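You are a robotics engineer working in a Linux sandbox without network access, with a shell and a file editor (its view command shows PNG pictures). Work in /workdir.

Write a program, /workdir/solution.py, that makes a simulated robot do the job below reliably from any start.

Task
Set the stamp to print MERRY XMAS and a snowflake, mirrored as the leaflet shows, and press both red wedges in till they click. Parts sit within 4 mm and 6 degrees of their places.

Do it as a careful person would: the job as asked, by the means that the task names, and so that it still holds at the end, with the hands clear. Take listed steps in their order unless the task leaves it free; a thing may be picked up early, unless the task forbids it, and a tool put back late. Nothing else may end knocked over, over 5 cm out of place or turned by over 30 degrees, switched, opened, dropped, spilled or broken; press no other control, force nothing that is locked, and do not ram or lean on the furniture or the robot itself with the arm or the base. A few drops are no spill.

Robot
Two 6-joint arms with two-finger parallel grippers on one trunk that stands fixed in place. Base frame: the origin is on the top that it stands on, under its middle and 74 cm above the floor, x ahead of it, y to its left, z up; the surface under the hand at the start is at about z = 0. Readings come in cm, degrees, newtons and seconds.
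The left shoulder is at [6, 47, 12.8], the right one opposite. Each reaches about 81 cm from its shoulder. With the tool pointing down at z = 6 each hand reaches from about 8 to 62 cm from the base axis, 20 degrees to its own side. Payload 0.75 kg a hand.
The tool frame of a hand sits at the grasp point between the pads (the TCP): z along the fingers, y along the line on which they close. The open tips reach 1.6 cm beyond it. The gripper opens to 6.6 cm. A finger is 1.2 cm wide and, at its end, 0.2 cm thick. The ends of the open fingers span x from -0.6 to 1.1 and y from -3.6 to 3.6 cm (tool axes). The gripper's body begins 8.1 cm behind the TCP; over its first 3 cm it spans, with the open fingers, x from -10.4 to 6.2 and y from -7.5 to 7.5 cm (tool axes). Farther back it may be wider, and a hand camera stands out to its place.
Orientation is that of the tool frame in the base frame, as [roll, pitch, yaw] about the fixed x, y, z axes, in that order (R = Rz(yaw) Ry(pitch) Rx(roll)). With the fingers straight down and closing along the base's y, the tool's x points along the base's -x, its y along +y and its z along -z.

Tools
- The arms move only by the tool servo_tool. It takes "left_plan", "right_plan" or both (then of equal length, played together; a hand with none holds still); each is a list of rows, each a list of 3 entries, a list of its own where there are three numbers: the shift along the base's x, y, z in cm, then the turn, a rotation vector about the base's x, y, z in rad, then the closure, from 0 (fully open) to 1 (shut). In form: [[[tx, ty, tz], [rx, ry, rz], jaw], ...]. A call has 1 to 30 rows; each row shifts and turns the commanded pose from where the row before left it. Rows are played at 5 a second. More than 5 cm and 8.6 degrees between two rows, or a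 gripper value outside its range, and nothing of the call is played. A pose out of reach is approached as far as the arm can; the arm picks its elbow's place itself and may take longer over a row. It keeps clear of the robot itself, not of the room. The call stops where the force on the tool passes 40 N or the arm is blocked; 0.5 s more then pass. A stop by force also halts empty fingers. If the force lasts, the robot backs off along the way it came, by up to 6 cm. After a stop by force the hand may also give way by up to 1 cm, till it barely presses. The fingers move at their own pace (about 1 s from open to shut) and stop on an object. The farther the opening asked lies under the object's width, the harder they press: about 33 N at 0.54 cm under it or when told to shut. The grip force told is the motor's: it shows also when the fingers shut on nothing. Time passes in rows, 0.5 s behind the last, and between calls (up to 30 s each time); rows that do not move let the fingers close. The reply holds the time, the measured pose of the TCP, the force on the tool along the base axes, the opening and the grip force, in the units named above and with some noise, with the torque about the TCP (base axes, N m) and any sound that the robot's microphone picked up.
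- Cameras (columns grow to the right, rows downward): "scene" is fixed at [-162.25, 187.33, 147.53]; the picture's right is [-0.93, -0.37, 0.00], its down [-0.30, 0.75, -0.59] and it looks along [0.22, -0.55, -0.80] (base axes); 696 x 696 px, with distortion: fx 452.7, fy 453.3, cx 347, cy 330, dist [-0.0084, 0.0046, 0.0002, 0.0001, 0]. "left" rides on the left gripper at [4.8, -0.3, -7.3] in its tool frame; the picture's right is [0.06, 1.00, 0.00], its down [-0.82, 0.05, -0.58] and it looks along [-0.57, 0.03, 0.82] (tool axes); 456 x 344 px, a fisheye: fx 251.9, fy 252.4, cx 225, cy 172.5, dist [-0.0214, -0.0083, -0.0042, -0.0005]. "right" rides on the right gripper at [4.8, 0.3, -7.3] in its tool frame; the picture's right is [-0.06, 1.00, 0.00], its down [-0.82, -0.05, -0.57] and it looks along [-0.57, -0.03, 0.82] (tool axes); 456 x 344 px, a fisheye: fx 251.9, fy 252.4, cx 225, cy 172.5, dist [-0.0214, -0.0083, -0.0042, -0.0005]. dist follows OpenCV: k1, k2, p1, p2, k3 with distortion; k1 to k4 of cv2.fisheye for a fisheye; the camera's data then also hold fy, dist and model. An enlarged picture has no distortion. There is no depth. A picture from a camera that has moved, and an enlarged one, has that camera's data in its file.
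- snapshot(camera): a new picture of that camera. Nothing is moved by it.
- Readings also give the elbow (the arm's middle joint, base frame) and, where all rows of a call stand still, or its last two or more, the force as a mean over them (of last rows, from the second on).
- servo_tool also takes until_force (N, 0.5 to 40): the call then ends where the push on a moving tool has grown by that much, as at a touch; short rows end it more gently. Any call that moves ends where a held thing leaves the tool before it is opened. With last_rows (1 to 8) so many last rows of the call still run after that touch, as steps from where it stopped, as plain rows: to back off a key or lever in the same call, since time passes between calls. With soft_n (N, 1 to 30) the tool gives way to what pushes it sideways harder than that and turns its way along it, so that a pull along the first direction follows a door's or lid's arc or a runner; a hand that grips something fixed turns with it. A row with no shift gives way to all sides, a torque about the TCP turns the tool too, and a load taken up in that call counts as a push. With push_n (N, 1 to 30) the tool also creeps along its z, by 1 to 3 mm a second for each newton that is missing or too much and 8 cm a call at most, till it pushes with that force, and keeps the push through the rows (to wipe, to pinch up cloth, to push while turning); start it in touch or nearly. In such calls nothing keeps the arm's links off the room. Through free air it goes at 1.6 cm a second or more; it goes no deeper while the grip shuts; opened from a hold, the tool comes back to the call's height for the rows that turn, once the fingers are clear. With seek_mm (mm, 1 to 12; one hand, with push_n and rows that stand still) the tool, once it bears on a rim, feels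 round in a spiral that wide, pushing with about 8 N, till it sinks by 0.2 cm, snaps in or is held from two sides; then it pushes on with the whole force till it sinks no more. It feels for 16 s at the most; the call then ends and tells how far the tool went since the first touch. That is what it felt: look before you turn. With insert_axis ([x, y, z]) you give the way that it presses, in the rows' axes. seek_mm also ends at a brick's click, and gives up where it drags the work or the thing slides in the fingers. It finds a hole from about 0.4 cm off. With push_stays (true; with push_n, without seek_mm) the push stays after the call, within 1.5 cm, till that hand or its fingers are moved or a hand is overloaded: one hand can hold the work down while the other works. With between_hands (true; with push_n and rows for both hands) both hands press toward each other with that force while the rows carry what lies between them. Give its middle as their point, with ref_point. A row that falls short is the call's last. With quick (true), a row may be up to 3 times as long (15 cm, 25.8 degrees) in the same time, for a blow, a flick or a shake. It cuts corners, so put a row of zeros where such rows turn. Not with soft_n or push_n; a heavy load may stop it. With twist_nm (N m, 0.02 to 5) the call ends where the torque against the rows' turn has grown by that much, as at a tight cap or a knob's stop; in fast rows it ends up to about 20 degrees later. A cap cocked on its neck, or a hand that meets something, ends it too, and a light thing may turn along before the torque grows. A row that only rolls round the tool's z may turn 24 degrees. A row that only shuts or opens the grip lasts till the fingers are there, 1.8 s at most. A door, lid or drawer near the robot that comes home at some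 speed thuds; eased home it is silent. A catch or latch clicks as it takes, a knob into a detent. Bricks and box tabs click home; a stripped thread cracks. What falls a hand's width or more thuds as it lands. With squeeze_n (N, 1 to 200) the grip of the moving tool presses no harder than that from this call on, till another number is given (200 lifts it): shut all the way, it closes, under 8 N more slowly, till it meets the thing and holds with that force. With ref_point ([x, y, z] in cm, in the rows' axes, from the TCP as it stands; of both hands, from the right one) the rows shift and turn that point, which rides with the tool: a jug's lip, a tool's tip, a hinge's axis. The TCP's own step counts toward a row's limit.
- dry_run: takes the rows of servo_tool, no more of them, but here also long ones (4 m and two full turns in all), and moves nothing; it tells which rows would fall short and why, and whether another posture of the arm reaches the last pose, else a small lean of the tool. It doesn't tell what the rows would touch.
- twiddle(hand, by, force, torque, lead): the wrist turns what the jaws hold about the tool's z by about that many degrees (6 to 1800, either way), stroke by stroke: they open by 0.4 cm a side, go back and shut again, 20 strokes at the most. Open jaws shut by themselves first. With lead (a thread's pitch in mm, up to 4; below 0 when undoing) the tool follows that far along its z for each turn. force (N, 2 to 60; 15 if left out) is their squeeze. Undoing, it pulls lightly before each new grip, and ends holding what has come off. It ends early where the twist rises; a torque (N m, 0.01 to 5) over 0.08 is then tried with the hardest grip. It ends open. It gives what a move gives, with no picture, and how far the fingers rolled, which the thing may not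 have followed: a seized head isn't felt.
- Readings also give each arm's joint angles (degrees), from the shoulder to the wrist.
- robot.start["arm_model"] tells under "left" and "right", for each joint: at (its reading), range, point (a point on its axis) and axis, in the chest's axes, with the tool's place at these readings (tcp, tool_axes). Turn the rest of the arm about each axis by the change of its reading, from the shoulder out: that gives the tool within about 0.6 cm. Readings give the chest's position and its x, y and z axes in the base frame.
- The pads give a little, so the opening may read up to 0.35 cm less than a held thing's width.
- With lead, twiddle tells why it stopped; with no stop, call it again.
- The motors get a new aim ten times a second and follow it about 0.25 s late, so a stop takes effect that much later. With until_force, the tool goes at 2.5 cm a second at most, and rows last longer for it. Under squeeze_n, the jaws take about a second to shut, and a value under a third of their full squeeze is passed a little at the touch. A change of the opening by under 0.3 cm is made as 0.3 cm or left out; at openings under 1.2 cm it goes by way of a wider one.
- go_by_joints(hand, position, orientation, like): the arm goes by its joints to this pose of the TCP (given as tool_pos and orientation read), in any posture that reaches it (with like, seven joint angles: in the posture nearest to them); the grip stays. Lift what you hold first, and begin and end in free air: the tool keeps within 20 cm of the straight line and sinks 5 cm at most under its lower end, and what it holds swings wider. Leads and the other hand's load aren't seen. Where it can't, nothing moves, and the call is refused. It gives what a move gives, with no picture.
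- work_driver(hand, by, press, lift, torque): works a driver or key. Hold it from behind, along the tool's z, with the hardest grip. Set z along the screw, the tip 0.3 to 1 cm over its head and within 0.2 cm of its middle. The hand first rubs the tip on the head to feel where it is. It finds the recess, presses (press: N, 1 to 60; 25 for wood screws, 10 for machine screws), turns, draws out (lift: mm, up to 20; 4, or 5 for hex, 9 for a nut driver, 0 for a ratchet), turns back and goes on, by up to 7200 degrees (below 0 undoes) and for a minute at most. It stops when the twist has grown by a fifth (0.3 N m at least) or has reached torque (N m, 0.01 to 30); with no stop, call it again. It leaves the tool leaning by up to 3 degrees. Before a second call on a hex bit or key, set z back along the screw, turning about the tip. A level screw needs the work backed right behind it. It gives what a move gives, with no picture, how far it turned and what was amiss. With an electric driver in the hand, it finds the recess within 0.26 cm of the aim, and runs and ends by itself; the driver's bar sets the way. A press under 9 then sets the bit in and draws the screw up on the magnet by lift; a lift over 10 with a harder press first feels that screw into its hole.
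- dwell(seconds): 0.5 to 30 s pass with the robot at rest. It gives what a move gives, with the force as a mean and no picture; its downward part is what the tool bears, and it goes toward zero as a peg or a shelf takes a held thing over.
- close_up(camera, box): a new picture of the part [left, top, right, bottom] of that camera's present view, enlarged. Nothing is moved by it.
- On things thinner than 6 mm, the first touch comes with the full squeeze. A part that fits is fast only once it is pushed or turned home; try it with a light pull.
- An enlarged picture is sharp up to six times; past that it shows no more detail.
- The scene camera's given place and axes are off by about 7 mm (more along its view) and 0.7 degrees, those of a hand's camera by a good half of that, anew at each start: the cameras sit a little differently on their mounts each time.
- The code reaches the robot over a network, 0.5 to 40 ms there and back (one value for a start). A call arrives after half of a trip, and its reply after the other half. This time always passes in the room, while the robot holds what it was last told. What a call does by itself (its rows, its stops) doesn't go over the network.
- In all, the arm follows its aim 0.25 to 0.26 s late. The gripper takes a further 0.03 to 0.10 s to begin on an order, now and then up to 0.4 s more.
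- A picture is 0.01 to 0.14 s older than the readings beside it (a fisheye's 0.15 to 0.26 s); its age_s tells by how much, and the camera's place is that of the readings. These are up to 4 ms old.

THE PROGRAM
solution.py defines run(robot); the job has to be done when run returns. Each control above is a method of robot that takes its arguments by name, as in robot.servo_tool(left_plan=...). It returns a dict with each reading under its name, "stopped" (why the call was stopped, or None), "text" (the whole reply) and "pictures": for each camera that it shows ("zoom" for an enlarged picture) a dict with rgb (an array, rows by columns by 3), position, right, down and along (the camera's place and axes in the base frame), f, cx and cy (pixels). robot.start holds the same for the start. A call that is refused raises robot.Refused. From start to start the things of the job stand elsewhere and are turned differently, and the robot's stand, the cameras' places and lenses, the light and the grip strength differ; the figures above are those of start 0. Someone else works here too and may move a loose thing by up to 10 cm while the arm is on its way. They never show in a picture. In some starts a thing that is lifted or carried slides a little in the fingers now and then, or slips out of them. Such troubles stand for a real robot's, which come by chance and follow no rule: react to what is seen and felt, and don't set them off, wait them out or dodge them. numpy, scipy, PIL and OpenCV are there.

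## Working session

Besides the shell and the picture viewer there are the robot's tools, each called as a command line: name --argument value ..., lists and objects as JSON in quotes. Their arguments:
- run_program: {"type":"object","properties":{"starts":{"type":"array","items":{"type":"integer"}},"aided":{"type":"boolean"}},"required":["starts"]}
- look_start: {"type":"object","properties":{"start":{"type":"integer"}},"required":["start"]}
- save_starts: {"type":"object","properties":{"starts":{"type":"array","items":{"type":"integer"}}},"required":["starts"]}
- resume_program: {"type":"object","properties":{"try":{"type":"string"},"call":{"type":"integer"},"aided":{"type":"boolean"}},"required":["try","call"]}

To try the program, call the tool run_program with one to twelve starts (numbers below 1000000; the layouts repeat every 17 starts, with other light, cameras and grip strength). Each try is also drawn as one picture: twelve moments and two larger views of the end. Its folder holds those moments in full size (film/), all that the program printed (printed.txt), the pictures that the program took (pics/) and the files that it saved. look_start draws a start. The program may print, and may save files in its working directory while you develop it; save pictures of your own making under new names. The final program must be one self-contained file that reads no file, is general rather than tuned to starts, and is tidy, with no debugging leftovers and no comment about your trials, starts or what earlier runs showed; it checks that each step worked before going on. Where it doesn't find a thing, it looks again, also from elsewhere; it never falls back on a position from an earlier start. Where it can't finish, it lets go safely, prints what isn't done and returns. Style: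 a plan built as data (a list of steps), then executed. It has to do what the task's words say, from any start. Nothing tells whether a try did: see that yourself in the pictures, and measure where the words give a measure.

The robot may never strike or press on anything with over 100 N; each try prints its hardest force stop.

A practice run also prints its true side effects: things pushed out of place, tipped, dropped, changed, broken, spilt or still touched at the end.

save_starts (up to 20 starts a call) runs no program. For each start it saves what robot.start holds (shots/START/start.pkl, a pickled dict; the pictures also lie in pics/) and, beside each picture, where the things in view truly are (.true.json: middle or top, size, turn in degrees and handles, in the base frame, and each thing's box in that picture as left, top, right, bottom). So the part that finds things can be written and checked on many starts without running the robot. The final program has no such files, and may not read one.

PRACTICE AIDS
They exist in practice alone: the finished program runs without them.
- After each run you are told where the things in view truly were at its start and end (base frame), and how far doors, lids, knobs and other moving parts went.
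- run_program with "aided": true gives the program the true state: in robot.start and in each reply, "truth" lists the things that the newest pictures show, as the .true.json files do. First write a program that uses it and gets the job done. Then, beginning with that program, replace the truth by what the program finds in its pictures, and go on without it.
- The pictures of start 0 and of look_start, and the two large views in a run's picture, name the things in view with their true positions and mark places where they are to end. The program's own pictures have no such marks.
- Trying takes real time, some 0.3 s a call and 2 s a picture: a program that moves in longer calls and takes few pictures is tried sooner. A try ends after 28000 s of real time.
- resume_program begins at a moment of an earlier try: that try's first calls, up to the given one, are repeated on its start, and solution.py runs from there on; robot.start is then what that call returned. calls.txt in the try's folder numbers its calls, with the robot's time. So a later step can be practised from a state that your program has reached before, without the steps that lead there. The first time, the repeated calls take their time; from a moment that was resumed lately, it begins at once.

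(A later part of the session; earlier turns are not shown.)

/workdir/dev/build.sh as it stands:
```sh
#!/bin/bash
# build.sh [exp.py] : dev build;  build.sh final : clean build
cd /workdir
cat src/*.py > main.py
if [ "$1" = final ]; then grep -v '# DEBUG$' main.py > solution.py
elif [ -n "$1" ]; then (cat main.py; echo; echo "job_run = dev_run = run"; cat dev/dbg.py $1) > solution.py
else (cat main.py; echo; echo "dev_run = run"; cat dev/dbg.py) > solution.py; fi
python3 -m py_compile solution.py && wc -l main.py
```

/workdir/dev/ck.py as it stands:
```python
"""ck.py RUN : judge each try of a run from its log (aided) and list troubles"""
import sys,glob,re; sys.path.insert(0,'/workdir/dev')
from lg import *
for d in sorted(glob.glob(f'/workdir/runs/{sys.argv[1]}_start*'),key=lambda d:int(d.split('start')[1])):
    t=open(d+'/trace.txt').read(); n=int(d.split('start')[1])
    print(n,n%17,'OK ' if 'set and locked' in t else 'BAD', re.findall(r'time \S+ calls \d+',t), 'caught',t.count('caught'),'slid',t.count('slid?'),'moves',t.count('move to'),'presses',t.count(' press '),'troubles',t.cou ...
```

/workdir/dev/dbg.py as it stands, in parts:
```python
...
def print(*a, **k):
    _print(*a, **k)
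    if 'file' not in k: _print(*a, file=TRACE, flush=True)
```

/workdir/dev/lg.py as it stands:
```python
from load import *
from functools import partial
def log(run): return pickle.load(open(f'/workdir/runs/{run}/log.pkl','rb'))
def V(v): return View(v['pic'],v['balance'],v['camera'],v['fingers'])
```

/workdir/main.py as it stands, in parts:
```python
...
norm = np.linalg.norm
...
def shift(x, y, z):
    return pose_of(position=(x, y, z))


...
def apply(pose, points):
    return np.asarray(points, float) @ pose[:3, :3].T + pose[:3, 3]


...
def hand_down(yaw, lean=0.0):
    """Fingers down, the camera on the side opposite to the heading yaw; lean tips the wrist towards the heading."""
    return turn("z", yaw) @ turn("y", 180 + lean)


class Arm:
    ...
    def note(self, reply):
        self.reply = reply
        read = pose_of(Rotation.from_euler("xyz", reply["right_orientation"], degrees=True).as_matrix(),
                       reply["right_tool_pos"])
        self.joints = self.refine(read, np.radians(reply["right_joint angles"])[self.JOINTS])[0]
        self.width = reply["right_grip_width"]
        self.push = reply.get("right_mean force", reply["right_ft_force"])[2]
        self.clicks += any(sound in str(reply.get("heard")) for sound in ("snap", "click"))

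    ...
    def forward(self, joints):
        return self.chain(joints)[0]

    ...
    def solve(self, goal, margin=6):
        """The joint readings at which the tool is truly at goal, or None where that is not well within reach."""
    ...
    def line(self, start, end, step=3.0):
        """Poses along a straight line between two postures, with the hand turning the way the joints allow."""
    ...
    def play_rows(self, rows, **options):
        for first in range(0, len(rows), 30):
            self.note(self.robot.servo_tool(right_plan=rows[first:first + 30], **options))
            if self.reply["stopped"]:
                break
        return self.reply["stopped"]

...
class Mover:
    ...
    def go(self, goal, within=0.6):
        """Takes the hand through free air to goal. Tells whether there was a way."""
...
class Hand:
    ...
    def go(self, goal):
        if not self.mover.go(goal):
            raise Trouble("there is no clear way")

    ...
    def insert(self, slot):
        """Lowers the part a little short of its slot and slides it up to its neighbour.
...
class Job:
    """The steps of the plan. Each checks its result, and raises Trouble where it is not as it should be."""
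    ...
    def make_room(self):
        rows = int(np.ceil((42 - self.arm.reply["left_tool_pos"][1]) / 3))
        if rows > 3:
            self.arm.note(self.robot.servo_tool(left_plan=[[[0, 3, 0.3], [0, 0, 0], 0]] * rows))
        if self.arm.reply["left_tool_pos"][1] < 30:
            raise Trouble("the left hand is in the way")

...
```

run_program --starts '[2,10,11,12,13,14,16,17,32]' --aided true

```text
start 2: the program ran to its end; ended at 831 s after 721 calls; force stops 0; side effects: none; picture: runs/021_start2/film.png
truly, at the start (base frame, cm): type holder middle [33.9, -16.8, 0.8], turned 164.0 degrees; letter m block middle [29.3, -36.7, 1.3], turned 98.0 degrees; letter e block middle [21.9, -36.3, 1.3], turned 22.0 degrees; letter r block middle [48.3, -2.1, 1.3], turned 15.0 degrees; letter r block middle [42.3, -6.5, 1.3], turned 160.0 degrees; letter y block middle [43.2, -25.6, 1.3], turned -67.0 degrees; letter x block middle [22.5, -6.2, 1.3], turned -117.0 degrees; letter m block middle [29.1, -46.6, 1.3], turned 16.0 degrees; letter a block middle [35.0, -5.5, 1.3], turned 176.0 degrees; letter s block middle [16.7, -16.1, 1.3], turned -148.0 degrees; snowflake block middle [20.4, -22.0, 1.3], turned 55.0 degrees; red wedge middle [23.4, -32.0, 0.7], turned 14.0 degrees; red wedge middle [46.6, -15.9, 0.7], turned 82.0 degrees; gold joy topper middle [25.5, 9.0, 2.5], turned -90.0 degrees; burgundy trimmings board middle [34.0, 9.0, 1.1], turned -90.0 degrees; gold jewel middle [33.0, 13.0, 2.5], turned -90.0 degrees
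truly, at the end (base frame, cm): type holder middle [33.9, -16.8, 0.8], turned 164.0 degrees; letter m block middle [29.4, -17.8, 1.9], turned 164.0 degrees; letter e block middle [31.0, -18.2, 1.9], turned 164.0 degrees; letter r block middle [34.0, -19.1, 1.9], turned 164.0 degrees; letter r block middle [32.5, -18.7, 1.9], turned 164.0 degrees; letter x block middle [30.7, -13.6, 1.9], turned -16.0 degrees; letter m block middle [32.2, -14.0, 1.9], turned 164.0 degrees; letter a block middle [33.7, -14.5, 1.9], turned 164.0 degrees; letter s block middle [35.2, -14.9, 1.9], turned -16.0 degrees; snowflake block middle [36.7, -15.4, 1.9], turned 164.0 degrees; red wedge middle [23.1, -30.4, 0.7], turned 14.0 degrees; rainbow trimmings board middle [34.0, 46.0, 1.1], turned -90.0 degrees; thick rainbow tag middle [40.5, 49.3, 2.3], turned -90.0 degrees; sample card middle [43.5, 27.5, 0.5], turned -90.0 degrees; stamp leaflet middle [61.3, -22.5, 13.3], turned -89.0 degrees; gold jewel middle [33.0, 13.0, 2.5], turned -90.0 degrees
While setting the wedge in row 1: the arm fell short.
   at call 501
While setting the wedge in row 1: the arm fell short.
   at call 603
While setting the wedge in row 1: the arm fell short.
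   at call 642
While setting the wedge in row 1: the arm fell short.
   at call 680
While setting the wedge in row 1: the arm fell short.
   at call 718
Not done: setting the wedge in row 1; pressing the wedge in row 1 till it clicks; setting the wedge in row 2; pressing the wedge in row 2 till it clicks; checking the stamp.
time 831.4 calls 721 pics 220 cpu 28

start 10: the program ran to its end; ended at 630 s after 616 calls; force stops 0; side effects: none; picture: runs/021_start10/film.png
truly, at the start (base frame, cm): type holder middle [30.9, -24.3, 0.8], turned -85.0 degrees; letter m block middle [38.7, -13.6, 1.3], turned 164.0 degrees; letter e block middle [43.0, -13.3, 1.3], turned -95.0 degrees; letter r block middle [31.2, -34.1, 1.3], turned 4.0 degrees; letter y block middle [17.9, -15.7, 1.3], turned -107.0 degrees; letter x block middle [21.3, -23.5, 1.3], turned -166.0 degrees; letter m block middle [37.9, -38.9, 1.3], turned 81.0 degrees; letter a block middle [20.9, -30.2, 1.3], turned -68.0 degrees; letter s block middle [32.2, -9.1, 1.3], turned -122.0 degrees; snowflake block middle [16.2, -35.8, 1.3], turned 5.0 degrees; red wedge middle [42.4, -31.4, 0.7], turned -110.0 degrees; red wedge middle [28.2, -13.6, 0.7], turned 144.0 degrees; thick rainbow tag middle [40.5, 49.3, 2.3], turned -90.0 degrees; rainbow trimmings board middle [34.0, 46.0, 1.1], turned -90.0 degrees; sample card middle [43.5, 27.5, 0.5], turned -90.0 degrees; joy tag leaflet middle [62.6, 27.5, 13.3], turned -90.0 degrees
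truly, at the end (base frame, cm): type holder middle [30.9, -24.3, 0.8], turned -85.0 degrees; letter m block middle [28.8, -26.8, 1.9], turned -86.0 degrees; letter e block middle [33.2, -26.5, 1.9], turned -85.0 degrees; letter r block middle [33.1, -24.9, 1.9], turned -85.0 degrees; letter r block middle [33.0, -23.3, 1.9], turned -85.0 degrees; letter x block middle [28.9, -28.4, 1.9], turned 94.0 degrees; letter m block middle [33.4, -28.1, 1.9], turned -85.0 degrees; letter a block middle [28.7, -25.3, 1.9], turned -86.0 degrees; letter s block middle [28.6, -23.7, 1.9], turned 94.0 degrees; snowflake block middle [16.2, -35.8, 1.3], turned 5.0 degrees; red wedge middle [42.4, -31.4, 0.7], turned -110.0 degrees; red wedge middle [28.2, -13.6, 0.7], turned 144.0 degrees; thick rainbow tag middle [40.5, 49.3, 2.3], turned -90.0 degrees; rainbow trimmings board middle [34.0, 46.0, 1.1], turned -90.0 degrees; sample card middle [43.5, 27.5, 0.5], turned -90.0 degrees; joy tag leaflet middle [62.6, 27.5, 13.3], turned -90.0 degrees
While setting * in row 2: the fingers missed a part.
   at call 408
While setting * in row 2: there is no clear way.
   at call 452
While setting * in row 2: the fingers missed a part.
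   at call 509
While setting * in row 2: the fingers missed a part.
   at call 570
While setting * in row 2: there is no clear way.
   at call 614
Not done: setting * in row 2; setting the wedge in row 1; pressing the wedge in row 1 till it clicks; setting the wedge in row 2; pressing the wedge in row 2 till it clicks; checking the stamp.
time 630.1 calls 616 pics 199 cpu 27

start 11: the program ran to its end; ended at 694 s after 626 calls; force stops 0; side effects: none; picture: runs/021_start11/film.png
truly, at the start (base frame, cm): type holder middle [30.6, -16.5, 0.8], turned 84.0 degrees; letter m block middle [33.0, -2.1, 1.3], turned 133.0 degrees; letter e block middle [41.1, -15.0, 1.3], turned -127.0 degrees; letter r block middle [24.3, -31.7, 1.3], turned 140.0 degrees; letter r block middle [34.4, -30.7, 1.3], turned -43.0 degrees; letter y block middle [16.7, -18.1, 1.3], turned -172.0 degrees; letter x block middle [16.6, -7.2, 1.3], turned -19.0 degrees; letter m block middle [39.7, -34.2, 1.3], turned 136.0 degrees; letter a block middle [38.4, -1.6, 1.3], turned 64.0 degrees; letter s block middle [28.3, -2.7, 1.3], turned 69.0 degrees; snowflake block middle [23.9, -26.6, 1.3], turned 133.0 degrees; red wedge middle [28.1, -45.7, 0.7], turned 114.0 degrees; red wedge middle [42.4, -20.6, 0.7], turned 35.0 degrees; thick rainbow tag middle [40.5, 49.3, 2.3], turned -90.0 degrees; rainbow trimmings board middle [34.0, 46.0, 1.1], turned -90.0 degrees; sample card middle [43.5, 27.5, 0.5], turned -90.0 degrees
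truly, at the end (base frame, cm): type holder middle [30.6, -16.4, 0.8], turned 84.0 degrees; letter m block middle [33.0, -14.3, 1.9], turned 84.0 degrees; letter e block middle [28.7, -13.8, 1.9], turned 84.0 degrees; letter r block middle [28.5, -15.4, 1.9], turned 84.0 degrees; letter r block middle [28.3, -16.9, 1.9], turned 84.0 degrees; letter y block middle [28.1, -18.5, 1.9], turned 84.0 degrees; letter x block middle [33.2, -12.7, 1.9], turned -96.0 degrees; letter m block middle [28.8, -12.2, 1.9], turned 84.0 degrees; letter a block middle [32.9, -15.8, 1.9], turned 84.0 degrees; letter s block middle [32.7, -17.4, 1.9], turned 84.0 degrees; snowflake block middle [32.5, -19.0, 1.9], turned 84.0 degrees; red wedge middle [28.0, -20.2, 1.7], turned 85.0 degrees; red wedge middle [32.3, -20.7, 1.7], turned -96.0 degrees; thick rainbow tag middle [40.5, 49.3, 2.3], turned -90.0 degrees; rainbow trimmings board middle [34.0, 46.0, 1.1], turned -90.0 degrees; stamp leaflet middle [57.3, -32.1, 13.3], turned -89.0 degrees
The stamp is set and locked.
time 694.4 calls 626 pics 201 cpu 21

start 12: the program ran to its end; ended at 841 s after 704 calls; force stops 0; side effects: none; picture: runs/021_start12/film.png
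truly, at the start (base frame, cm): type holder middle [32.2, -37.0, 0.8], turned -97.0 degrees; letter m block middle [34.6, -8.8, 1.3], turned 119.0 degrees; letter e block middle [20.3, -12.7, 1.3], turned -127.0 degrees; letter r block middle [23.6, -6.7, 1.3], turned 8.0 degrees; letter r block middle [36.0, -22.1, 1.3], turned 10.0 degrees; letter y block middle [45.0, -39.9, 1.3], turned -25.0 degrees; letter x block middle [40.9, -21.1, 1.3], turned 69.0 degrees; letter m block middle [40.8, -41.4, 1.3], turned -159.0 degrees; letter a block middle [47.9, -30.0, 1.3], turned 134.0 degrees; letter s block middle [19.3, -30.8, 1.3], turned 47.0 degrees; snowflake block middle [39.6, -27.6, 1.3], turned 22.0 degrees; red wedge middle [30.9, -22.5, 0.7], turned 91.0 degrees; red wedge middle [32.6, -2.3, 0.7], turned -64.0 degrees; thick rainbow tag middle [40.5, 49.3, 2.3], turned -90.0 degrees; rainbow trimmings board middle [34.0, 46.0, 1.1], turned -90.0 degrees; sample card middle [43.5, 27.5, 0.5], turned -90.0 degrees
truly, at the end (base frame, cm): type holder middle [32.2, -37.0, 0.8], turned -97.0 degrees; letter m block middle [29.6, -39.1, 1.9], turned -97.0 degrees; letter e block middle [34.0, -39.7, 1.9], turned -97.0 degrees; letter r block middle [34.4, -36.5, 1.9], turned -97.0 degrees; letter r block middle [34.2, -38.1, 1.9], turned -97.0 degrees; letter y block middle [34.6, -35.0, 1.9], turned -97.0 degrees; letter x block middle [29.5, -40.7, 1.9], turned -97.0 degrees; letter m block middle [33.9, -41.2, 1.9], turned -97.0 degrees; letter a block middle [29.8, -37.6, 1.9], turned -97.0 degrees; letter s block middle [30.0, -36.0, 1.9], turned -97.0 degrees; snowflake block middle [30.2, -34.4, 1.9], turned -97.0 degrees; red wedge middle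 [34.8, -33.2, 1.7], turned -96.0 degrees; red wedge middle [30.4, -32.7, 1.7], turned 83.0 degrees; thick rainbow tag middle [40.5, 49.3, 2.3], turned -90.0 degrees; rainbow trimmings board middle [34.0, 46.0, 1.1], turned -90.0 degrees; sample card middle [43.5, 27.5, 0.5], turned -90.0 degrees
The stamp is set and locked.
time 841.4 calls 704 pics 214 cpu 22

start 13: the program ran to its end; ended at 751 s after 659 calls; force stops 0; side effects: none; picture: runs/021_start13/film.png
truly, at the start (base frame, cm): type holder middle [32.5, -33.6, 0.8], turned 60.0 degrees; letter m block middle [21.0, -20.1, 1.3], turned 111.0 degrees; letter e block middle [43.9, -10.2, 1.3], turned 146.0 degrees; letter r block middle [26.9, -11.5, 1.3], turned 96.0 degrees; letter r block middle [31.8, -45.2, 1.3], turned -164.0 degrees; letter y block middle [34.6, -11.0, 1.3], turned 30.0 degrees; letter x block middle [28.7, -19.0, 1.3], turned -59.0 degrees; letter m block middle [46.6, -21.4, 1.3], turned -85.0 degrees; letter a block middle [37.8, -15.2, 1.3], turned -69.0 degrees; letter s block middle [8.3, -6.4, 1.3], turned 158.0 degrees; snowflake block middle [38.9, -9.2, 1.3], turned -52.0 degrees; red wedge middle [43.8, -15.9, 0.7], turned -179.0 degrees; red wedge middle [21.0, -38.0, 0.7], turned -82.0 degrees; gold joy topper middle [25.5, 9.0, 2.5], turned -90.0 degrees; thick burgundy tag middle [40.5, 5.7, 2.3], turned -90.0 degrees; burgundy trimmings board middle [34.0, 9.0, 1.1], turned -90.0 degrees
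truly, at the end (base frame, cm): type holder middle [32.2, -33.8, 0.8], turned 59.0 degrees; letter m block middle [32.4, -29.2, 1.9], turned 59.0 degrees; letter e block middle [31.6, -30.6, 1.9], turned 59.0 degrees; letter r block middle [30.0, -33.3, 1.9], turned 59.0 degrees; letter r block middle [30.8, -31.9, 1.9], turned 59.0 degrees; letter y block middle [29.1, -34.6, 1.9], turned 59.0 degrees; letter x block middle [36.2, -31.5, 1.9], turned -121.0 degrees; letter m block middle [35.4, -32.8, 1.9], turned 59.0 degrees; letter a block middle [34.5, -34.2, 1.9], turned 59.0 degrees; letter s block middle [33.8, -35.6, 1.9], turned -121.0 degrees; snowflake block middle [32.9, -36.9, 1.9], turned -121.0 degrees; red wedge middle [32.0, -38.4, 1.7], turned -120.0 degrees; red wedge middle [28.3, -36.1, 1.7], turned -121.0 degrees; rainbow trimmings board middle [34.0, 46.0, 1.1], turned -90.0 degrees; thick rainbow tag middle [40.5, 49.3, 2.3], turned -90.0 degrees; sample card middle [43.5, 27.5, 0.5], turned -90.0 degrees
The stamp is set and locked.
time 751.3 calls 659 pics 199 cpu 22

start 14: the program ran to its end; ended at 222 s after 239 calls; force stops 0; side effects: none; picture: runs/021_start14/film.png
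truly, at the start (base frame, cm): type holder middle [28.6, -26.2, 0.8], turned 100.0 degrees; letter e block middle [46.2, -22.7, 1.3], turned 58.0 degrees; letter r block middle [24.7, -9.4, 1.3], turned 104.0 degrees; letter r block middle [44.6, -33.9, 1.3], turned -146.0 degrees; letter y block middle [22.8, -36.2, 1.3], turned 56.0 degrees; letter x block middle [25.8, -15.6, 1.3], turned 118.0 degrees; letter m block middle [14.5, -35.0, 1.3], turned 171.0 degrees; letter a block middle [38.9, -9.6, 1.3], turned -179.0 degrees; letter s block middle [39.4, -19.4, 1.3], turned -77.0 degrees; snowflake block middle [30.7, -38.3, 1.3], turned 59.0 degrees; red wedge middle [41.7, -26.0, 0.7], turned 174.0 degrees; red wedge middle [21.2, -13.5, 0.7], turned 144.0 degrees; gold joy topper middle [25.5, 9.0, 2.5], turned -90.0 degrees; thick burgundy tag middle [40.5, 5.7, 2.3], turned -90.0 degrees; burgundy trimmings board middle [34.0, 9.0, 1.1], turned -90.0 degrees; gold jewel middle [33.0, 13.0, 2.5], turned -90.0 degrees
truly, at the end (base frame, cm): type holder middle [28.6, -26.2, 0.8], turned 100.0 degrees; letter e block middle [46.2, -22.7, 1.3], turned 58.0 degrees; letter r block middle [24.7, -9.4, 1.3], turned 104.0 degrees; letter r block middle [44.6, -33.9, 1.3], turned -146.0 degrees; letter y block middle [22.8, -36.2, 1.3], turned 56.0 degrees; letter x block middle [25.8, -15.6, 1.3], turned 118.0 degrees; letter m block middle [14.5, -35.0, 1.3], turned 171.0 degrees; letter a block middle [38.9, -9.6, 1.3], turned -179.0 degrees; letter s block middle [39.4, -19.4, 1.3], turned -77.0 degrees; snowflake block middle [30.7, -38.3, 1.3], turned 59.0 degrees; red wedge middle [41.7, -26.0, 0.7], turned 174.0 degrees; red wedge middle [21.2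, -13.5, 0.7], turned 144.0 degrees; rainbow trimmings board middle [34.0, 46.0, 1.1], turned -90.0 degrees; thick rainbow tag middle [40.5, 49.3, 2.3], turned -90.0 degrees; sample card middle [43.5, 27.5, 0.5], turned -90.0 degrees; stamp leaflet middle [61.2, -26.6, 13.3], turned -91.0 degrees
While setting M in row 1: there is no clear way.
   at call 69
While setting M in row 1: there is no clear way.
   at call 111
While setting M in row 1: there is no clear way.
   at call 153
While setting M in row 1: there is no clear way.
   at call 195
While setting M in row 1: there is no clear way.
   at call 237
Not done: setting M in row 1; setting E in row 1; setting R in row 1; setting R in row 1; setting Y in row 1; setting X in row 2; setting M in row 2; setting A in row 2; setting S in row 2; setting * in row 2; setting the wedge in row 1; pressing the wedge in row 1 till it clicks; setting the wedge in row 2; pressing the wedge in row 2 till it clicks; checking the stamp.
time 221.9 calls 239 pics 70 cpu 21

start 16: the program ran to its end; ended at 780 s after 678 calls; force stops 0; side effects: none; picture: runs/021_start16/film.png
truly, at the start (base frame, cm): type holder middle [10.3, -19.9, 0.8], turned 179.0 degrees; letter e block middle [32.2, -3.5, 1.3], turned -52.0 degrees; letter r block middle [34.1, -21.1, 1.3], turned -161.0 degrees; letter r block middle [29.3, -42.2, 1.3], turned 88.0 degrees; letter y block middle [34.1, -35.0, 1.3], turned -112.0 degrees; letter x block middle [20.6, -2.2, 1.3], turned -14.0 degrees; letter m block middle [44.1, -32.0, 1.3], turned -137.0 degrees; letter a block middle [27.3, -10.9, 1.3], turned -3.0 degrees; letter s block middle [22.0, -40.1, 1.3], turned -140.0 degrees; snowflake block middle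 [19.7, -28.5, 1.3], turned 147.0 degrees; red wedge middle [28.5, -19.1, 0.7], turned -141.0 degrees; red wedge middle [39.1, -30.9, 0.7], turned -50.0 degrees; thick rainbow tag middle [40.5, 49.3, 2.3], turned -90.0 degrees; rainbow trimmings board middle [34.0, 46.0, 1.1], turned -90.0 degrees; sample card middle [43.5, 27.5, 0.5], turned -90.0 degrees; joy tag leaflet middle [62.6, 27.5, 13.3], turned -90.0 degrees
truly, at the end (base frame, cm): type holder middle [10.3, -19.9, 0.8], turned 179.0 degrees; letter m block middle [7.9, -17.7, 1.9], turned 179.0 degrees; letter e block middle [7.9, -22.1, 1.9], turned 179.0 degrees; letter r block middle [9.4, -22.2, 1.9], turned 179.0 degrees; letter r block middle [11.0, -22.2, 1.9], turned 179.0 degrees; letter y block middle [12.6, -22.2, 1.9], turned 179.0 degrees; letter x block middle [6.3, -17.7, 1.9], turned -1.0 degrees; letter m block middle [6.3, -22.1, 1.9], turned 179.0 degrees; letter a block middle [9.5, -17.7, 1.9], turned 179.0 degrees; letter s block middle [11.1, -17.8, 1.9], turned -1.0 degrees; snowflake block middle [12.7, -17.8, 1.9], turned 179.0 degrees; red wedge middle [14.3, -22.2, 1.7], turned -1.0 degrees; red wedge middle [14.4, -17.8, 1.7], turned -1.0 degrees; thick rainbow tag middle [40.5, 49.3, 2.3], turned -90.0 degrees; rainbow trimmings board middle [34.0, 46.0, 1.1], turned -90.0 degrees; sample card middle [43.5, 27.5, 0.5], turned -90.0 degrees
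The stamp is set and locked.
time 780.0 calls 678 pics 219 cpu 23

start 17: the program ran to its end; ended at 774 s after 689 calls; force stops 0; side effects: none; picture: runs/021_start17/film.png
truly, at the start (base frame, cm): type holder middle [18.3, -33.8, 0.8], turned -12.0 degrees; letter m block middle [39.5, -6.2, 1.3], turned 153.0 degrees; letter e block middle [36.5, -27.0, 1.3], turned 42.0 degrees; letter r block middle [41.6, -21.0, 1.3], turned 64.0 degrees; letter r block middle [28.0, -26.9, 1.3], turned -83.0 degrees; letter y block middle [25.6, -11.9, 1.3], turned 2.0 degrees; letter x block middle [12.1, -10.0, 1.3], turned 98.0 degrees; letter m block middle [24.4, -22.5, 1.3], turned 136.0 degrees; letter a block middle [28.6, -21.5, 1.3], turned -16.0 degrees; letter s block middle [35.7, -19.7, 1.3], turned 29.0 degrees; snowflake block middle [23.2, -50.4, 1.3], turned 142.0 degrees; red wedge middle [23.4, -42.6, 0.7], turned 118.0 degrees; red wedge middle [46.9, -18.3, 0.7], turned 160.0 degrees; thick rainbow tag middle [40.5, 49.3, 2.3], turned -90.0 degrees; rainbow trimmings board middle [34.0, 46.0, 1.1], turned -90.0 degrees; sample card middle [43.5, 27.5, 0.5], turned -90.0 degrees
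truly, at the end (base frame, cm): type holder middle [18.4, -29.9, 0.8], turned -12.0 degrees; letter m block middle [20.4, -32.5, 1.9], turned -12.0 degrees; letter e block middle [21.2, -28.2, 1.9], turned -12.0 degrees; letter r block middle [18.1, -27.6, 1.9], turned -12.0 degrees; letter r block middle [19.7, -27.9, 1.9], turned -12.0 degrees; letter y block middle [16.6, -27.3, 1.9], turned -11.0 degrees; letter x block middle [21.9, -32.8, 1.9], turned -12.0 degrees; letter m block middle [22.8, -28.6, 1.9], turned -12.0 degrees; letter a block middle [18.8, -32.2, 1.9], turned -12.0 degrees; letter s block middle [17.2, -31.9, 1.9], turned -12.0 degrees; snowflake block middle [15.7, -31.6, 1.9], turned 168.0 degrees; red wedge middle [14.9, -26.9, 1.7], turned -11.0 degrees; red wedge middle [14.0, -31.2, 1.7], turned -12.0 degrees; thick rainbow tag middle [40.5, 49.3, 2.3], turned -90.0 degrees; rainbow trimmings board middle [34.0, 46.0, 1.1], turned -90.0 degrees; sample card middle [43.5, 27.5, 0.5], turned -90.0 degrees
The stamp is set and locked.
time 774.4 calls 689 pics 209 cpu 29

start 32: the program ran to its end; ended at 842 s after 761 calls; force stops 0; side effects: none; picture: runs/021_start32/film.png
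truly, at the start (base frame, cm): type holder middle [12.8, -6.7, 0.8], turned 86.0 degrees; letter m block middle [32.9, -4.9, 1.3], turned -9.0 degrees; letter e block middle [32.5, -13.8, 1.3], turned 151.0 degrees; letter r block middle [42.2, -17.6, 1.3], turned 30.0 degrees; letter r block middle [46.2, -25.6, 1.3], turned -57.0 degrees; letter y block middle [29.0, -22.9, 1.3], turned -63.0 degrees; letter x block middle [37.2, -18.0, 1.3], turned -67.0 degrees; letter m block middle [21.9, -24.3, 1.3], turned 162.0 degrees; letter a block middle [39.1, -32.8, 1.3], turned 82.0 degrees; letter s block middle [34.5, -28.7, 1.3], turned -106.0 degrees; snowflake block middle [34.0, -42.1, 1.3], turned -142.0 degrees; red wedge middle [46.6, -12.9, 0.7], turned -45.0 degrees; red wedge middle [27.2, -35.1, 0.7], turned -124.0 degrees; thick rainbow tag middle [40.5, 49.3, 2.3], turned -90.0 degrees; rainbow trimmings board middle [34.0, 46.0, 1.1], turned -90.0 degrees; sample card middle [43.5, 27.5, 0.5], turned -90.0 degrees
truly, at the end (base frame, cm): type holder middle [16.6, -6.9, 0.8], turned 103.0 degrees; letter m block middle [18.1, -4.0, 1.9], turned 103.0 degrees; letter e block middle [13.9, -5.0, 1.9], turned 103.0 degrees; letter r block middle [14.6, -8.1, 1.9], turned 103.0 degrees; letter r block middle [14.2, -6.6, 1.9], turned 103.0 degrees; letter y block middle [14.9, -9.7, 1.9], turned 102.0 degrees; letter x block middle [17.8, -2.5, 1.9], turned -77.0 degrees; letter m block middle [13.5, -3.5, 1.9], turned 103.0 degrees; letter a block middle [18.5, -5.5, 1.9], turned 103.0 degrees; letter s block middle [18.9, -7.1, 1.9], turned -77.0 degrees; snowflake block middle [19.3, -8.7, 1.9], turned -78.0 degrees; red wedge middle [19.6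, -10.3, 1.7], turned -77.0 degrees; red wedge middle [15.4, -11.3, 1.7], turned -77.0 degrees; thick rainbow tag middle [40.5, 49.3, 2.3], turned -90.0 degrees; rainbow trimmings board middle [34.0, 46.0, 1.1], turned -90.0 degrees; sample card middle [43.5, 27.5, 0.5], turned -90.0 degrees
While setting E in row 1: a part is not where it was.
   at call 157
While setting the wedge in row 1: the hand bears on something.
   at call 529
The stamp is set and locked.
time 842.0 calls 761 pics 239 cpu 32
```

```bash
cd /workdir; python3 dev/ck.py 021; echo; grep -n "While" -B14 runs/021_start2/trace.txt | cut -c1-170 | head -90
```

```text
2 2 BAD ['time 831.4 calls 721'] caught 1 slid 0 moves 8 presses 0 troubles 5
10 10 BAD ['time 630.1 calls 616'] caught 0 slid 0 moves 0 presses 0 troubles 5
11 11 OK  ['time 694.4 calls 626'] caught 0 slid 1 moves 3 presses 10 troubles 0
12 12 OK  ['time 841.4 calls 704'] caught 1 slid 0 moves 4 presses 8 troubles 0
13 13 OK  ['time 751.3 calls 659'] caught 0 slid 2 moves 3 presses 28 troubles 0
14 14 BAD ['time 221.9 calls 239'] caught 0 slid 0 moves 0 presses 0 troubles 5
16 16 OK  ['time 780.0 calls 678'] caught 3 slid 0 moves 2 presses 6 troubles 0
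17 0 OK  ['time 774.4 calls 689'] caught 0 slid 1 moves 3 presses 8 troubles 0
32 15 OK  ['time 842.0 calls 761'] caught 0 slid 1 moves 4 presses 7 troubles 2

327-466   loc 0.99 71 [-0.03 -0.    0.01]
328-467   grip 1.93 32.9 [-0.04 -0.07 -0.08]
329-469   held 0.97 57 ch [-0.04 -0.01 -0.04] [ 0.  -0.1 -0.1]
330-472   held 0.97 57 ch [-0. -0.  0.] [ 0.   0.  -0.1]
331-474   held 0.97 57 ch [ 0.  0. -0.] [-0.  -0.  -0.1]
332-476    touch [0.54, 0.11, 1.62] -0.18
333-477    touch [0.57, 0.25, 1.38] -0.26
334-478    touch [0.15, 0.33, 1.87] -0.41
335-479    touch [-0.56, -0.35, 8.66] -0.49
336-489   ribs [0.   0.   0.03 0.  ] [-0.97 -0.22  0.  ]
337-489 wedge wedge [ 23.89 -31.09   0.69] 90
338-489   move to [ 24.17 -31.05   0.09] 10
339-494   loc 1.0 48 [ 0.02 -0.04  0.02]
340-500   loc 1.0 48 [0.   0.01 0.  ]
341:While setting the wedge in row 1: the arm fell short.
--
362-568   grip 1.93 32.8 [ 0.05 -0.01 -0.03]
363-570   held 0.97 58 ch [-0.01  0.   -0.04] [ 0.1 -0.  -0.1]
364-573   held 0.97 58 ch [ 0.  0. -0.] [-0.  -0.  -0.1]
365-575   held 0.97 58 ch [0. 0. 0.] [ 0.  -0.  -0.1]
366-577    touch [0.04, 0.81, 1.91] -0.09
367-578    touch [0.07, 0.7, 2.01] -0.26
368-579    touch [-0.09, 0.52, 1.49] -0.36
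369-580    touch [0.19, 0.88, 3.72] -0.42
370-581    touch [-2.49, -1.85, 13.7] -0.43
371-591   ribs [0.   0.   0.03 0.01] [-0.97 -0.22  0.  ]
372-591 wedge wedge [ 23.78 -31.07   0.66] 90
373-591   move to [ 24.17 -31.05   0.09] 10
374-596   loc 1.0 48 [ 0.05 -0.    0.05]
375-602   loc 1.0 48 [-0.02 -0.02  0.02]
376:While setting the wedge in row 1: the arm fell short.
377-   at call 603
378-627 survey ww
379-630   ribs [0.  0.  0.1 0. ] [-0.98 -0.22  0.  ]
380-630 wedge wedge [ 23.8  -31.06   0.68] 90
381-630   move to [ 24.17 -31.05   0.09] 10
382-635   loc 1.0 48 [ 0.03 -0.03 -0.  ]
383-641   loc 1.0 48 [-0.01  0.01  0.01]
384:While setting the wedge in row 1: the arm fell short.
385-   at call 642
386-666 survey ww
387-669   ribs [0.  0.  0.1 0. ] [-0.97 -0.22  0.  ]
388-669 wedge wedge [ 23.81 -31.06   0.69] 90
389-669   move to [ 24.17 -31.05   0.09] 10
390-673   loc 1.0 48 [0.01 0.   0.01]
391-679   loc 1.0 48 [-0.01 -0.01  0.01]
392:While setting the wedge in row 1: the arm fell short.
393-   at call 680
394-704 survey ww
395-707   ribs [0.   0.   0.09 0.01] [-0.97 -0.22  0.  ]
396-707 wedge wedge [ 23.8  -31.06   0.68] 90
397-707   move to [ 24.17 -31.05   0.09] 10
398-711   loc 1.0 48 [ 0.02 -0.01  0.02]
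399-717   loc 1.0 48 [ 0.01 -0.01  0.  ]
400:While setting the wedge in row 1: the arm fell short.
```

```bash
cd /workdir; grep -n "While" -B8 runs/021_start10/trace.txt | cut -c1-170 | head -60; echo; cut -c1-170 runs/021_start14/trace.txt | head -30; cat dev/lg.py dev/plan.py dev/load.py
```

```text
279-386         at [-0.75 -2.18  0.65] [ 0.2 -0.2 -0.6] F [-0.08, 1.05, 2.28]
280-391      h 0.78 185 [0.01 0.01 0.02] [ 0.03  0.02 -0.04]
281-391   seated S 0.92 98 [0.02 0.02 0.03] [-0.7 -0.2  0.1]
282-391 * * [ 16.57 -35.8    1.25] 0
283-395   loc 1.0 89 [-0.02 -0.07  0.08]
284-401   loc 1.0 94 [-0.01 -0.03 -0.02]
285-407   loc 1.0 94 [-0.01  0.04  0.  ]
286-408   grip 0.0 25.7 [ 0.22  0.04 -2.72]
287:While setting * in row 2: the fingers missed a part.
288-   at call 408
289-447 survey *ww
290-447 * * [ 16.57 -35.87   1.25] 0
291:While setting * in row 2: there is no clear way.
292-   at call 452
293-489 survey *ww
294-489 * * [ 16.61 -35.76   1.25] 0
295-496   loc 1.0 89 [-0.09 -0.1   0.05]
296-502   loc 1.0 92 [-0.01 -0.01 -0.01]
297-508   loc 0.99 91 [ 0.01  0.01 -0.  ]
298-509   grip 0.0 25.7 [ 0.11  0.12 -2.84]
299:While setting * in row 2: the fingers missed a part.
300-   at call 509
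301-548 survey *ww
302-548 * * [ 16.61 -35.85   1.25] 0
303-557   loc 1.0 98 [-0.06 -0.02  0.04]
304-563   loc 1.0 94 [-0.    0.    0.01]
305-569   loc 1.0 94 [-0.02 -0.01 -0.01]
306-570   grip 0.0 26.1 [-0.04  0.1  -2.6 ]
307:While setting * in row 2: the fingers missed a part.
308-   at call 570
309-609 survey *ww
310-609 * * [ 16.58 -35.9    1.25] 0
311:While setting * in row 2: there is no clear way.

28 cal [0.03 0.06 0.01 0.05 0.02 0.04 0.03 0.01]
64 survey *AEMMRRSXYww
64 M M [ 15.21 -35.25   1.25] 0
While setting M in row 1: there is no clear way.
   at call 69
106 survey *AEMMRRSXYww
106 M M [ 15.24 -35.2    1.25] 0
While setting M in row 1: there is no clear way.
   at call 111
148 survey *AEMMRRSXYww
148 M M [ 15.17 -35.28   1.25] 0
While setting M in row 1: there is no clear way.
   at call 153
190 survey *AEMMRRSXYww
190 M M [ 15.21 -35.23   1.25] 0
While setting M in row 1: there is no clear way.
   at call 195
232 survey *AEMMRRSXYww
232 M M [ 15.26 -35.18   1.25] 0
While setting M in row 1: there is no clear way.
   at call 237
Not done: setting M in row 1; setting E in row 1; setting R in row 1; setting R in row 1; setting Y in row 1; setting X in row 2; setting M in row 2; setting A in row 2; 
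time 221.9 calls 239 pics 70 cpu 21
from load import *
from functools import partial
def log(run): return pickle.load(open(f'/workdir/runs/{run}/log.pkl','rb'))
def V(v): return View(v['pic'],v['balance'],v['camera'],v['fingers'])
from lg import *
class R:
    Refused=Exception
def truth_layout(n):
    out={}
    for cam in ('scene','right','left'):
        for t in json.load(open(f'/workdir/shots/{n}/pics/000_{cam}.true.json')).get('things',[]) if isinstance(json.load(open(f'/workdir/shots/{n}/pics/000_{cam}.true.json')),dict) else json.load(open(f'/workdir/shots/{n}/pics/000_{cam}.true.json')):
            c=t.get('centre') or t.get('middle'); out[(t['name'],round(c[0]),round(c[1]))]=t
    return list(out.values())
def make_job(n):
    r=R(); r.start=pickle.load(open(f'/workdir/shots/{n}/start.pkl','rb'))
    j=Job(r); j.mover.margin=0.6; j.mover.leaflet=on_table(52,-25,0)
    for t in truth_layout(n):
        c=t['centre']
        if 'holder' in t['name']: j.scout.holder=on_table(c[0],c[1],t['yaw'])
        elif 'wedge' in t['name']: j.scout.loose.append(Part(WEDGE, shift(*c)@turn('z',t['yaw'])@turn('y',90)@shift(0,0,-1)))
        elif 'block' in t['name']: j.scout.loose.append(Part('*' if 'snow' in t['name'] else t['name'].split()[1].upper(), on_table(c[0],c[1],t['yaw'])))
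    return j
import glob,sys,pickle,json,time
sys.path.insert(0,'/workdir/dev')
_src=''.join(open(f).read() for f in sorted(glob.glob('/workdir/src/*.py')))
open('/workdir/main.py','w').write(_src)
exec(compile(_src,'/workdir/main.py','exec'))
np.set_printoptions(precision=2,suppress=True,linewidth=200)
def bgr(view,scale=1): return cv2.resize(np.clip(view.rgb[:,:,::-1]*1.2,0,255).astype(np.uint8),None,fx=scale,fy=scale)
def draw(view,pose,edges_from,reach=0.05,scale=1,im=None,solids=()):
    im=bgr(view,scale) if im is None else im
    edges=edges_from(apply(inv(pose),view.eye)); edges=edges[view.shows(apply(pose,edges[:,:3]),solids)]
    if not len(edges): return im
    f,n,g=find_edges(view,pose,edges,reach); u=view.project(apply(pose,edges[:,:3]))
    for a,b,ok in zip(u,f,g):
        if abs(a).max()<3000: cv2.circle(im,tuple(np.round((a+.5)*scale-.5).astype(int).tolist()),1,(0,255,0) if ok and norm(a-b)<1.5 else (0,255,255) if ok else (255,0,255),-1)
    return im
def draw_fingers(view,im,scale=1):
    for c in view.fingers: cv2.polylines(im,[cv2.convexHull(np.int32(view.project(c)*scale))],True,(255,128,0))
    return im
def grid(ims,cols=4,out='/workdir/dev/a.png'):
    ims=list(ims); h=max(i.shape[0] for i in ims); w=max(i.shape[1] for i in ims)
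    ims=[np.pad(i,((0,h-i.shape[0]),(0,w-i.shape[1]),(0,0))) for i in ims]
    while len(ims)%cols: ims.append(ims[0]*0)
    cv2.imwrite(out,np.vstack([np.hstack(ims[i:i+cols]) for i in range(0,len(ims),cols)]))
def label(im,t): cv2.putText(im,str(t),(3,14),0,.5,(0,255,255),1); return im
TRUTH={}
def trace(*a): print(*a)
```

```bash
cd /workdir; cat > /tmp/a.py <<'EOF'
import sys; sys.path.insert(0,'/workdir/dev')
from lg import *
def show(run, a, b):
    L=log(run); print('==',run)
    for n,name,k,rep in L['calls']:
        if a<=n<=b:
            t=rep.get('text','')
            if name=='dry_run': print(n,name,t[:420])
            elif name=='servo_tool': print(n,name,len(k.get('right_plan',[])),rep['right_tool_pos'],rep['right_orientation'],rep['right_joint angles'],rep['stopped'],rep.get('right_mean force'), '|', t.split('time_s')[0][:260].replace('\n',' '))
show('021_start2',492,501)
show('021_start10',392,409)
show('021_start14',65,69)
EOF
python3 /tmp/a.py
```

```text
== 021_start2
492 servo_tool 9 [22.44, -32.15, 5.29] [179.9, -33.8, 9.1] [67.4, -25.7, 0.0, 158.9, -49.5, 38.6, -84.2] None [1.83, 2.09, -0.04] | 
493 servo_tool 3 [22.43, -32.16, 5.27] [179.8, -33.8, 9.4] [67.4, -25.7, 0.0, 159.0, -49.6, 38.5, -84.4] None [1.27, 1.97, -0.12] | 
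495 servo_tool 6 [22.43, -32.17, 5.26] [179.8, -33.8, 9.5] [67.4, -25.7, 0.0, 159.0, -49.6, 38.5, -84.4] None None | 
496 servo_tool 6 [22.42, -32.17, 5.26] [179.8, -33.8, 9.5] [67.4, -25.7, 0.0, 159.0, -49.6, 38.5, -84.4] None None | 
497 servo_tool 6 [22.41, -32.18, 5.25] [179.7, -33.8, 9.5] [67.4, -25.7, 0.0, 159.1, -49.6, 38.5, -84.4] None None | 
498 servo_tool 6 [22.41, -32.19, 5.24] [179.7, -33.8, 9.5] [67.4, -25.7, 0.0, 159.1, -49.6, 38.5, -84.4] None None | 
499 servo_tool 6 [22.4, -32.19, 5.24] [179.7, -33.8, 9.6] [67.4, -25.7, 0.0, 159.1, -49.6, 38.5, -84.4] None None | 
501 servo_tool 8 [22.42, -32.19, 5.22] [179.7, -33.8, 9.6] [67.5, -25.7, 0.0, 159.1, -49.6, 38.5, -84.4] None None | 
== 021_start10
392 dry_run every row is in reach
393 servo_tool 19 [16.53, -35.67, 7.48] [179.3, -1.6, -173.5] [45.0, -31.9, 0.0, 149.6, 1.8, 63.1, 37.6] None [1.44, 2.62, 0.43] | 
394 servo_tool 3 [16.55, -35.74, 7.48] [179.4, -1.6, -173.5] [45.0, -32.0, 0.0, 149.8, 1.7, 63.1, 37.7] None [2.31, 1.7, 0.59] | 
396 servo_tool 6 [16.42, -35.97, 5.72] [-180.0, -1.2, -175.2] [45.6, -30.0, 0.0, 152.4, 0.9, 58.6, 40.3] None None | 
397 servo_tool 5 [16.37, -35.96, 5.71] [-179.9, -1.2, -175.2] [45.8, -30.0, 0.0, 152.4, 0.9, 58.5, 40.5] None None | 
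398 servo_tool 5 [16.38, -35.99, 5.7] [-179.9, -1.2, -175.2] [45.8, -30.0, 0.0, 152.4, 0.9, 58.5, 40.5] None None | 
399 servo_tool 5 [16.37, -36.0, 5.69] [-179.9, -1.2, -175.2] [45.8, -30.0, 0.0, 152.5, 0.9, 58.5, 40.5] None None | 
400 servo_tool 5 [16.36, -36.01, 5.68] [-179.9, -1.2, -175.2] [45.8, -30.0, 0.0, 152.5, 0.9, 58.5, 40.5] None None | 
402 servo_tool 6 [16.35, -36.02, 5.67] [-179.8, -1.3, -175.2] [45.8, -30.0, 0.0, 152.5, 0.9, 58.5, 40.5] None None | 
403 servo_tool 6 [16.34, -36.02, 5.66] [-179.8, -1.3, -175.2] [45.9, -30.0, 0.0, 152.5, 0.9, 58.5, 40.6] None None | 
404 servo_tool 6 [16.33, -36.03, 5.65] [-179.8, -1.3, -175.2] [45.9, -30.0, 0.0, 152.5, 0.9, 58.5, 40.6] None None | 
405 servo_tool 6 [16.32, -36.01, 5.64] [-179.8, -1.3, -175.2] [45.9, -29.9, 0.0, 152.6, 0.8, 58.5, 40.6] None None | 
406 servo_tool 6 [16.31, -36.01, 5.63] [-179.8, -1.3, -175.2] [45.9, -29.9, 0.0, 152.6, 0.8, 58.5, 40.6] None None | 
408 servo_tool 3 [16.27, -36.06, 5.59] [-179.6, -1.5, -175.2] [45.9, -29.8, 0.0, 152.6, 0.8, 58.6, 40.6] None [0.11, -0.59, 0.73] | 
409 servo_tool 3 [16.28, -36.06, 5.56] [-179.6, -1.4, -175.3] [45.9, -29.8, 0.0, 152.6, 0.8, 58.5, 40.8] None [0.57, -0.48, 1.12] | 
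== 021_start14
65 dry_run right hand would fall short: row 4 (row 4: the arm would meet the robot's body; short by 2.1 cm and 13.0 degrees; no clear posture reaches the last pose from here)
66 dry_run right hand would fall short: row 8 (row 8: the arm would meet the robot's body; short by 1.2 cm and 2.0 degrees; no clear posture reaches the last pose from here)
67 dry_run right hand would fall short: row 7 (row 7: the arm would meet the robot's body; short by 1.2 cm and 2.0 degrees; no clear posture reaches the last pose from here)
68 dry_run right hand would fall short: row 7 (row 7: the arm would meet the robot's body; short by 1.2 cm and 2.0 degrees; no clear posture reaches the last pose from here)
69 dry_run right hand would fall short: row 6 (row 6: the arm would meet the robot's body; short by 1.4 cm and 2.0 degrees; no clear posture reaches the last pose from here)
```

```bash
cd /workdir; cat > dev/e30.py <<'EOF'

def dev_run(robot):
    job = Job(robot); arm, mover = job.arm, job.mover
    job.make_room()
    mover.go(shift(27, -30, 22) @ hand_down(0))
    rng = np.random.default_rng(int(abs(robot.start['right_tool_pos'][0] * 1000 + robot.start['left_tool_pos'][2] * 77)))
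    out = []
    while len(out) < 450:
        if rng.random() < 0.7:
            r, b = rng.uniform(8, 28), np.radians(rng.uniform(-50, 110)); xy = np.array([6, -47]) + r * np.array([np.cos(b), np.sin(b)])
        else:
            r, b = rng.uniform(6, 22), np.radians(rng.uniform(-110, 20)); xy = r * np.array([np.cos(b), np.sin(b)])
        z = rng.uniform(2, 8) if rng.random() < 0.75 else rng.uniform(8, 22)
        lean = rng.choice([0, -8, 8, -16, 16, -24, 24, 36, -44])
        goal = shift(*xy, z) @ hand_down(rng.uniform(0, 360), lean)
        q = arm.solve(goal, 2)
        if q is None: continue
        body = apply(goal, mover.BODY)
        if any(np.any((norm(body[:, :2] - (x, y), axis=1) < radius - 2) & (body[:, 2] < height - 2)) for x, y, radius, height in mover.POSTS): continue
        hub = next((h for h in sorted((h for h in [arm.solve(shift(27, -30, 22) @ hand_down(a)) for a in range(0, 360, 30)] if h is not None), key=lambda h: abs(h[5] - q[5]))))
        poses = [arm.forward(arm.joints)]
        for s, e in ((arm.joints, hub), (hub, q)):
            poses += arm.line(s, e, 6.0)[:0:-4][::-1]
        rows = arm.rows(poses)[:30]
        try: t = robot.dry_run(right_plan=rows)['text']
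        except robot.Refused as e: t = 'refused ' + str(e)
        out.append((goal, q, len(rows), t))
    pickle.dump(out, open('dry.pkl', 'wb'))
EOF
dev/build.sh dev/e30.py; python3 - <<'EOF'
import pickle,numpy as np
s=pickle.load(open('/workdir/shots/0/start.pkl','rb')); m=s['arm_model']['right']
for k in m: print(k,m[k])
EOF
```

```text
1614 main.py
at [1.12, -16.55, 0.0, 86.6, -0.11, 111.02, 1.01]
range [[-175.0, 175.0], [-104.0, 70.0], [0.0, 0.0], [2.0, 178.0], [-175.0, 175.0], [-105.0, 126.0], [-175.0, 175.0]]
point [[6.0, -47.0, -4.8], [6.0, -47.0, 0.0], [6.0, -47.0, 0.0], [3.16, -47.06, 30.46], [21.96, -46.69, 37.28], [31.36, -46.5, 40.7], [31.16, -46.53, 30.22]]
axis [[0.0, 0.0, 1.0], [-0.0196, 0.9998, 0.0], [0.0, 0.0, 0.0], [-0.0196, 0.9998, 0.0], [0.9398, 0.0184, 0.3413], [-0.0189, 0.9998, -0.0018], [-0.0185, -0.0022, -0.9998]]
slides [False, False, False, False, False, False, False]
tcp [30.99, -46.55, 20.72]
tool_axes [[-0.9998, -0.0004, 0.0177], [-0.0005, 1.0, -0.0022], [-0.0177, -0.0022, -0.9998]]
```

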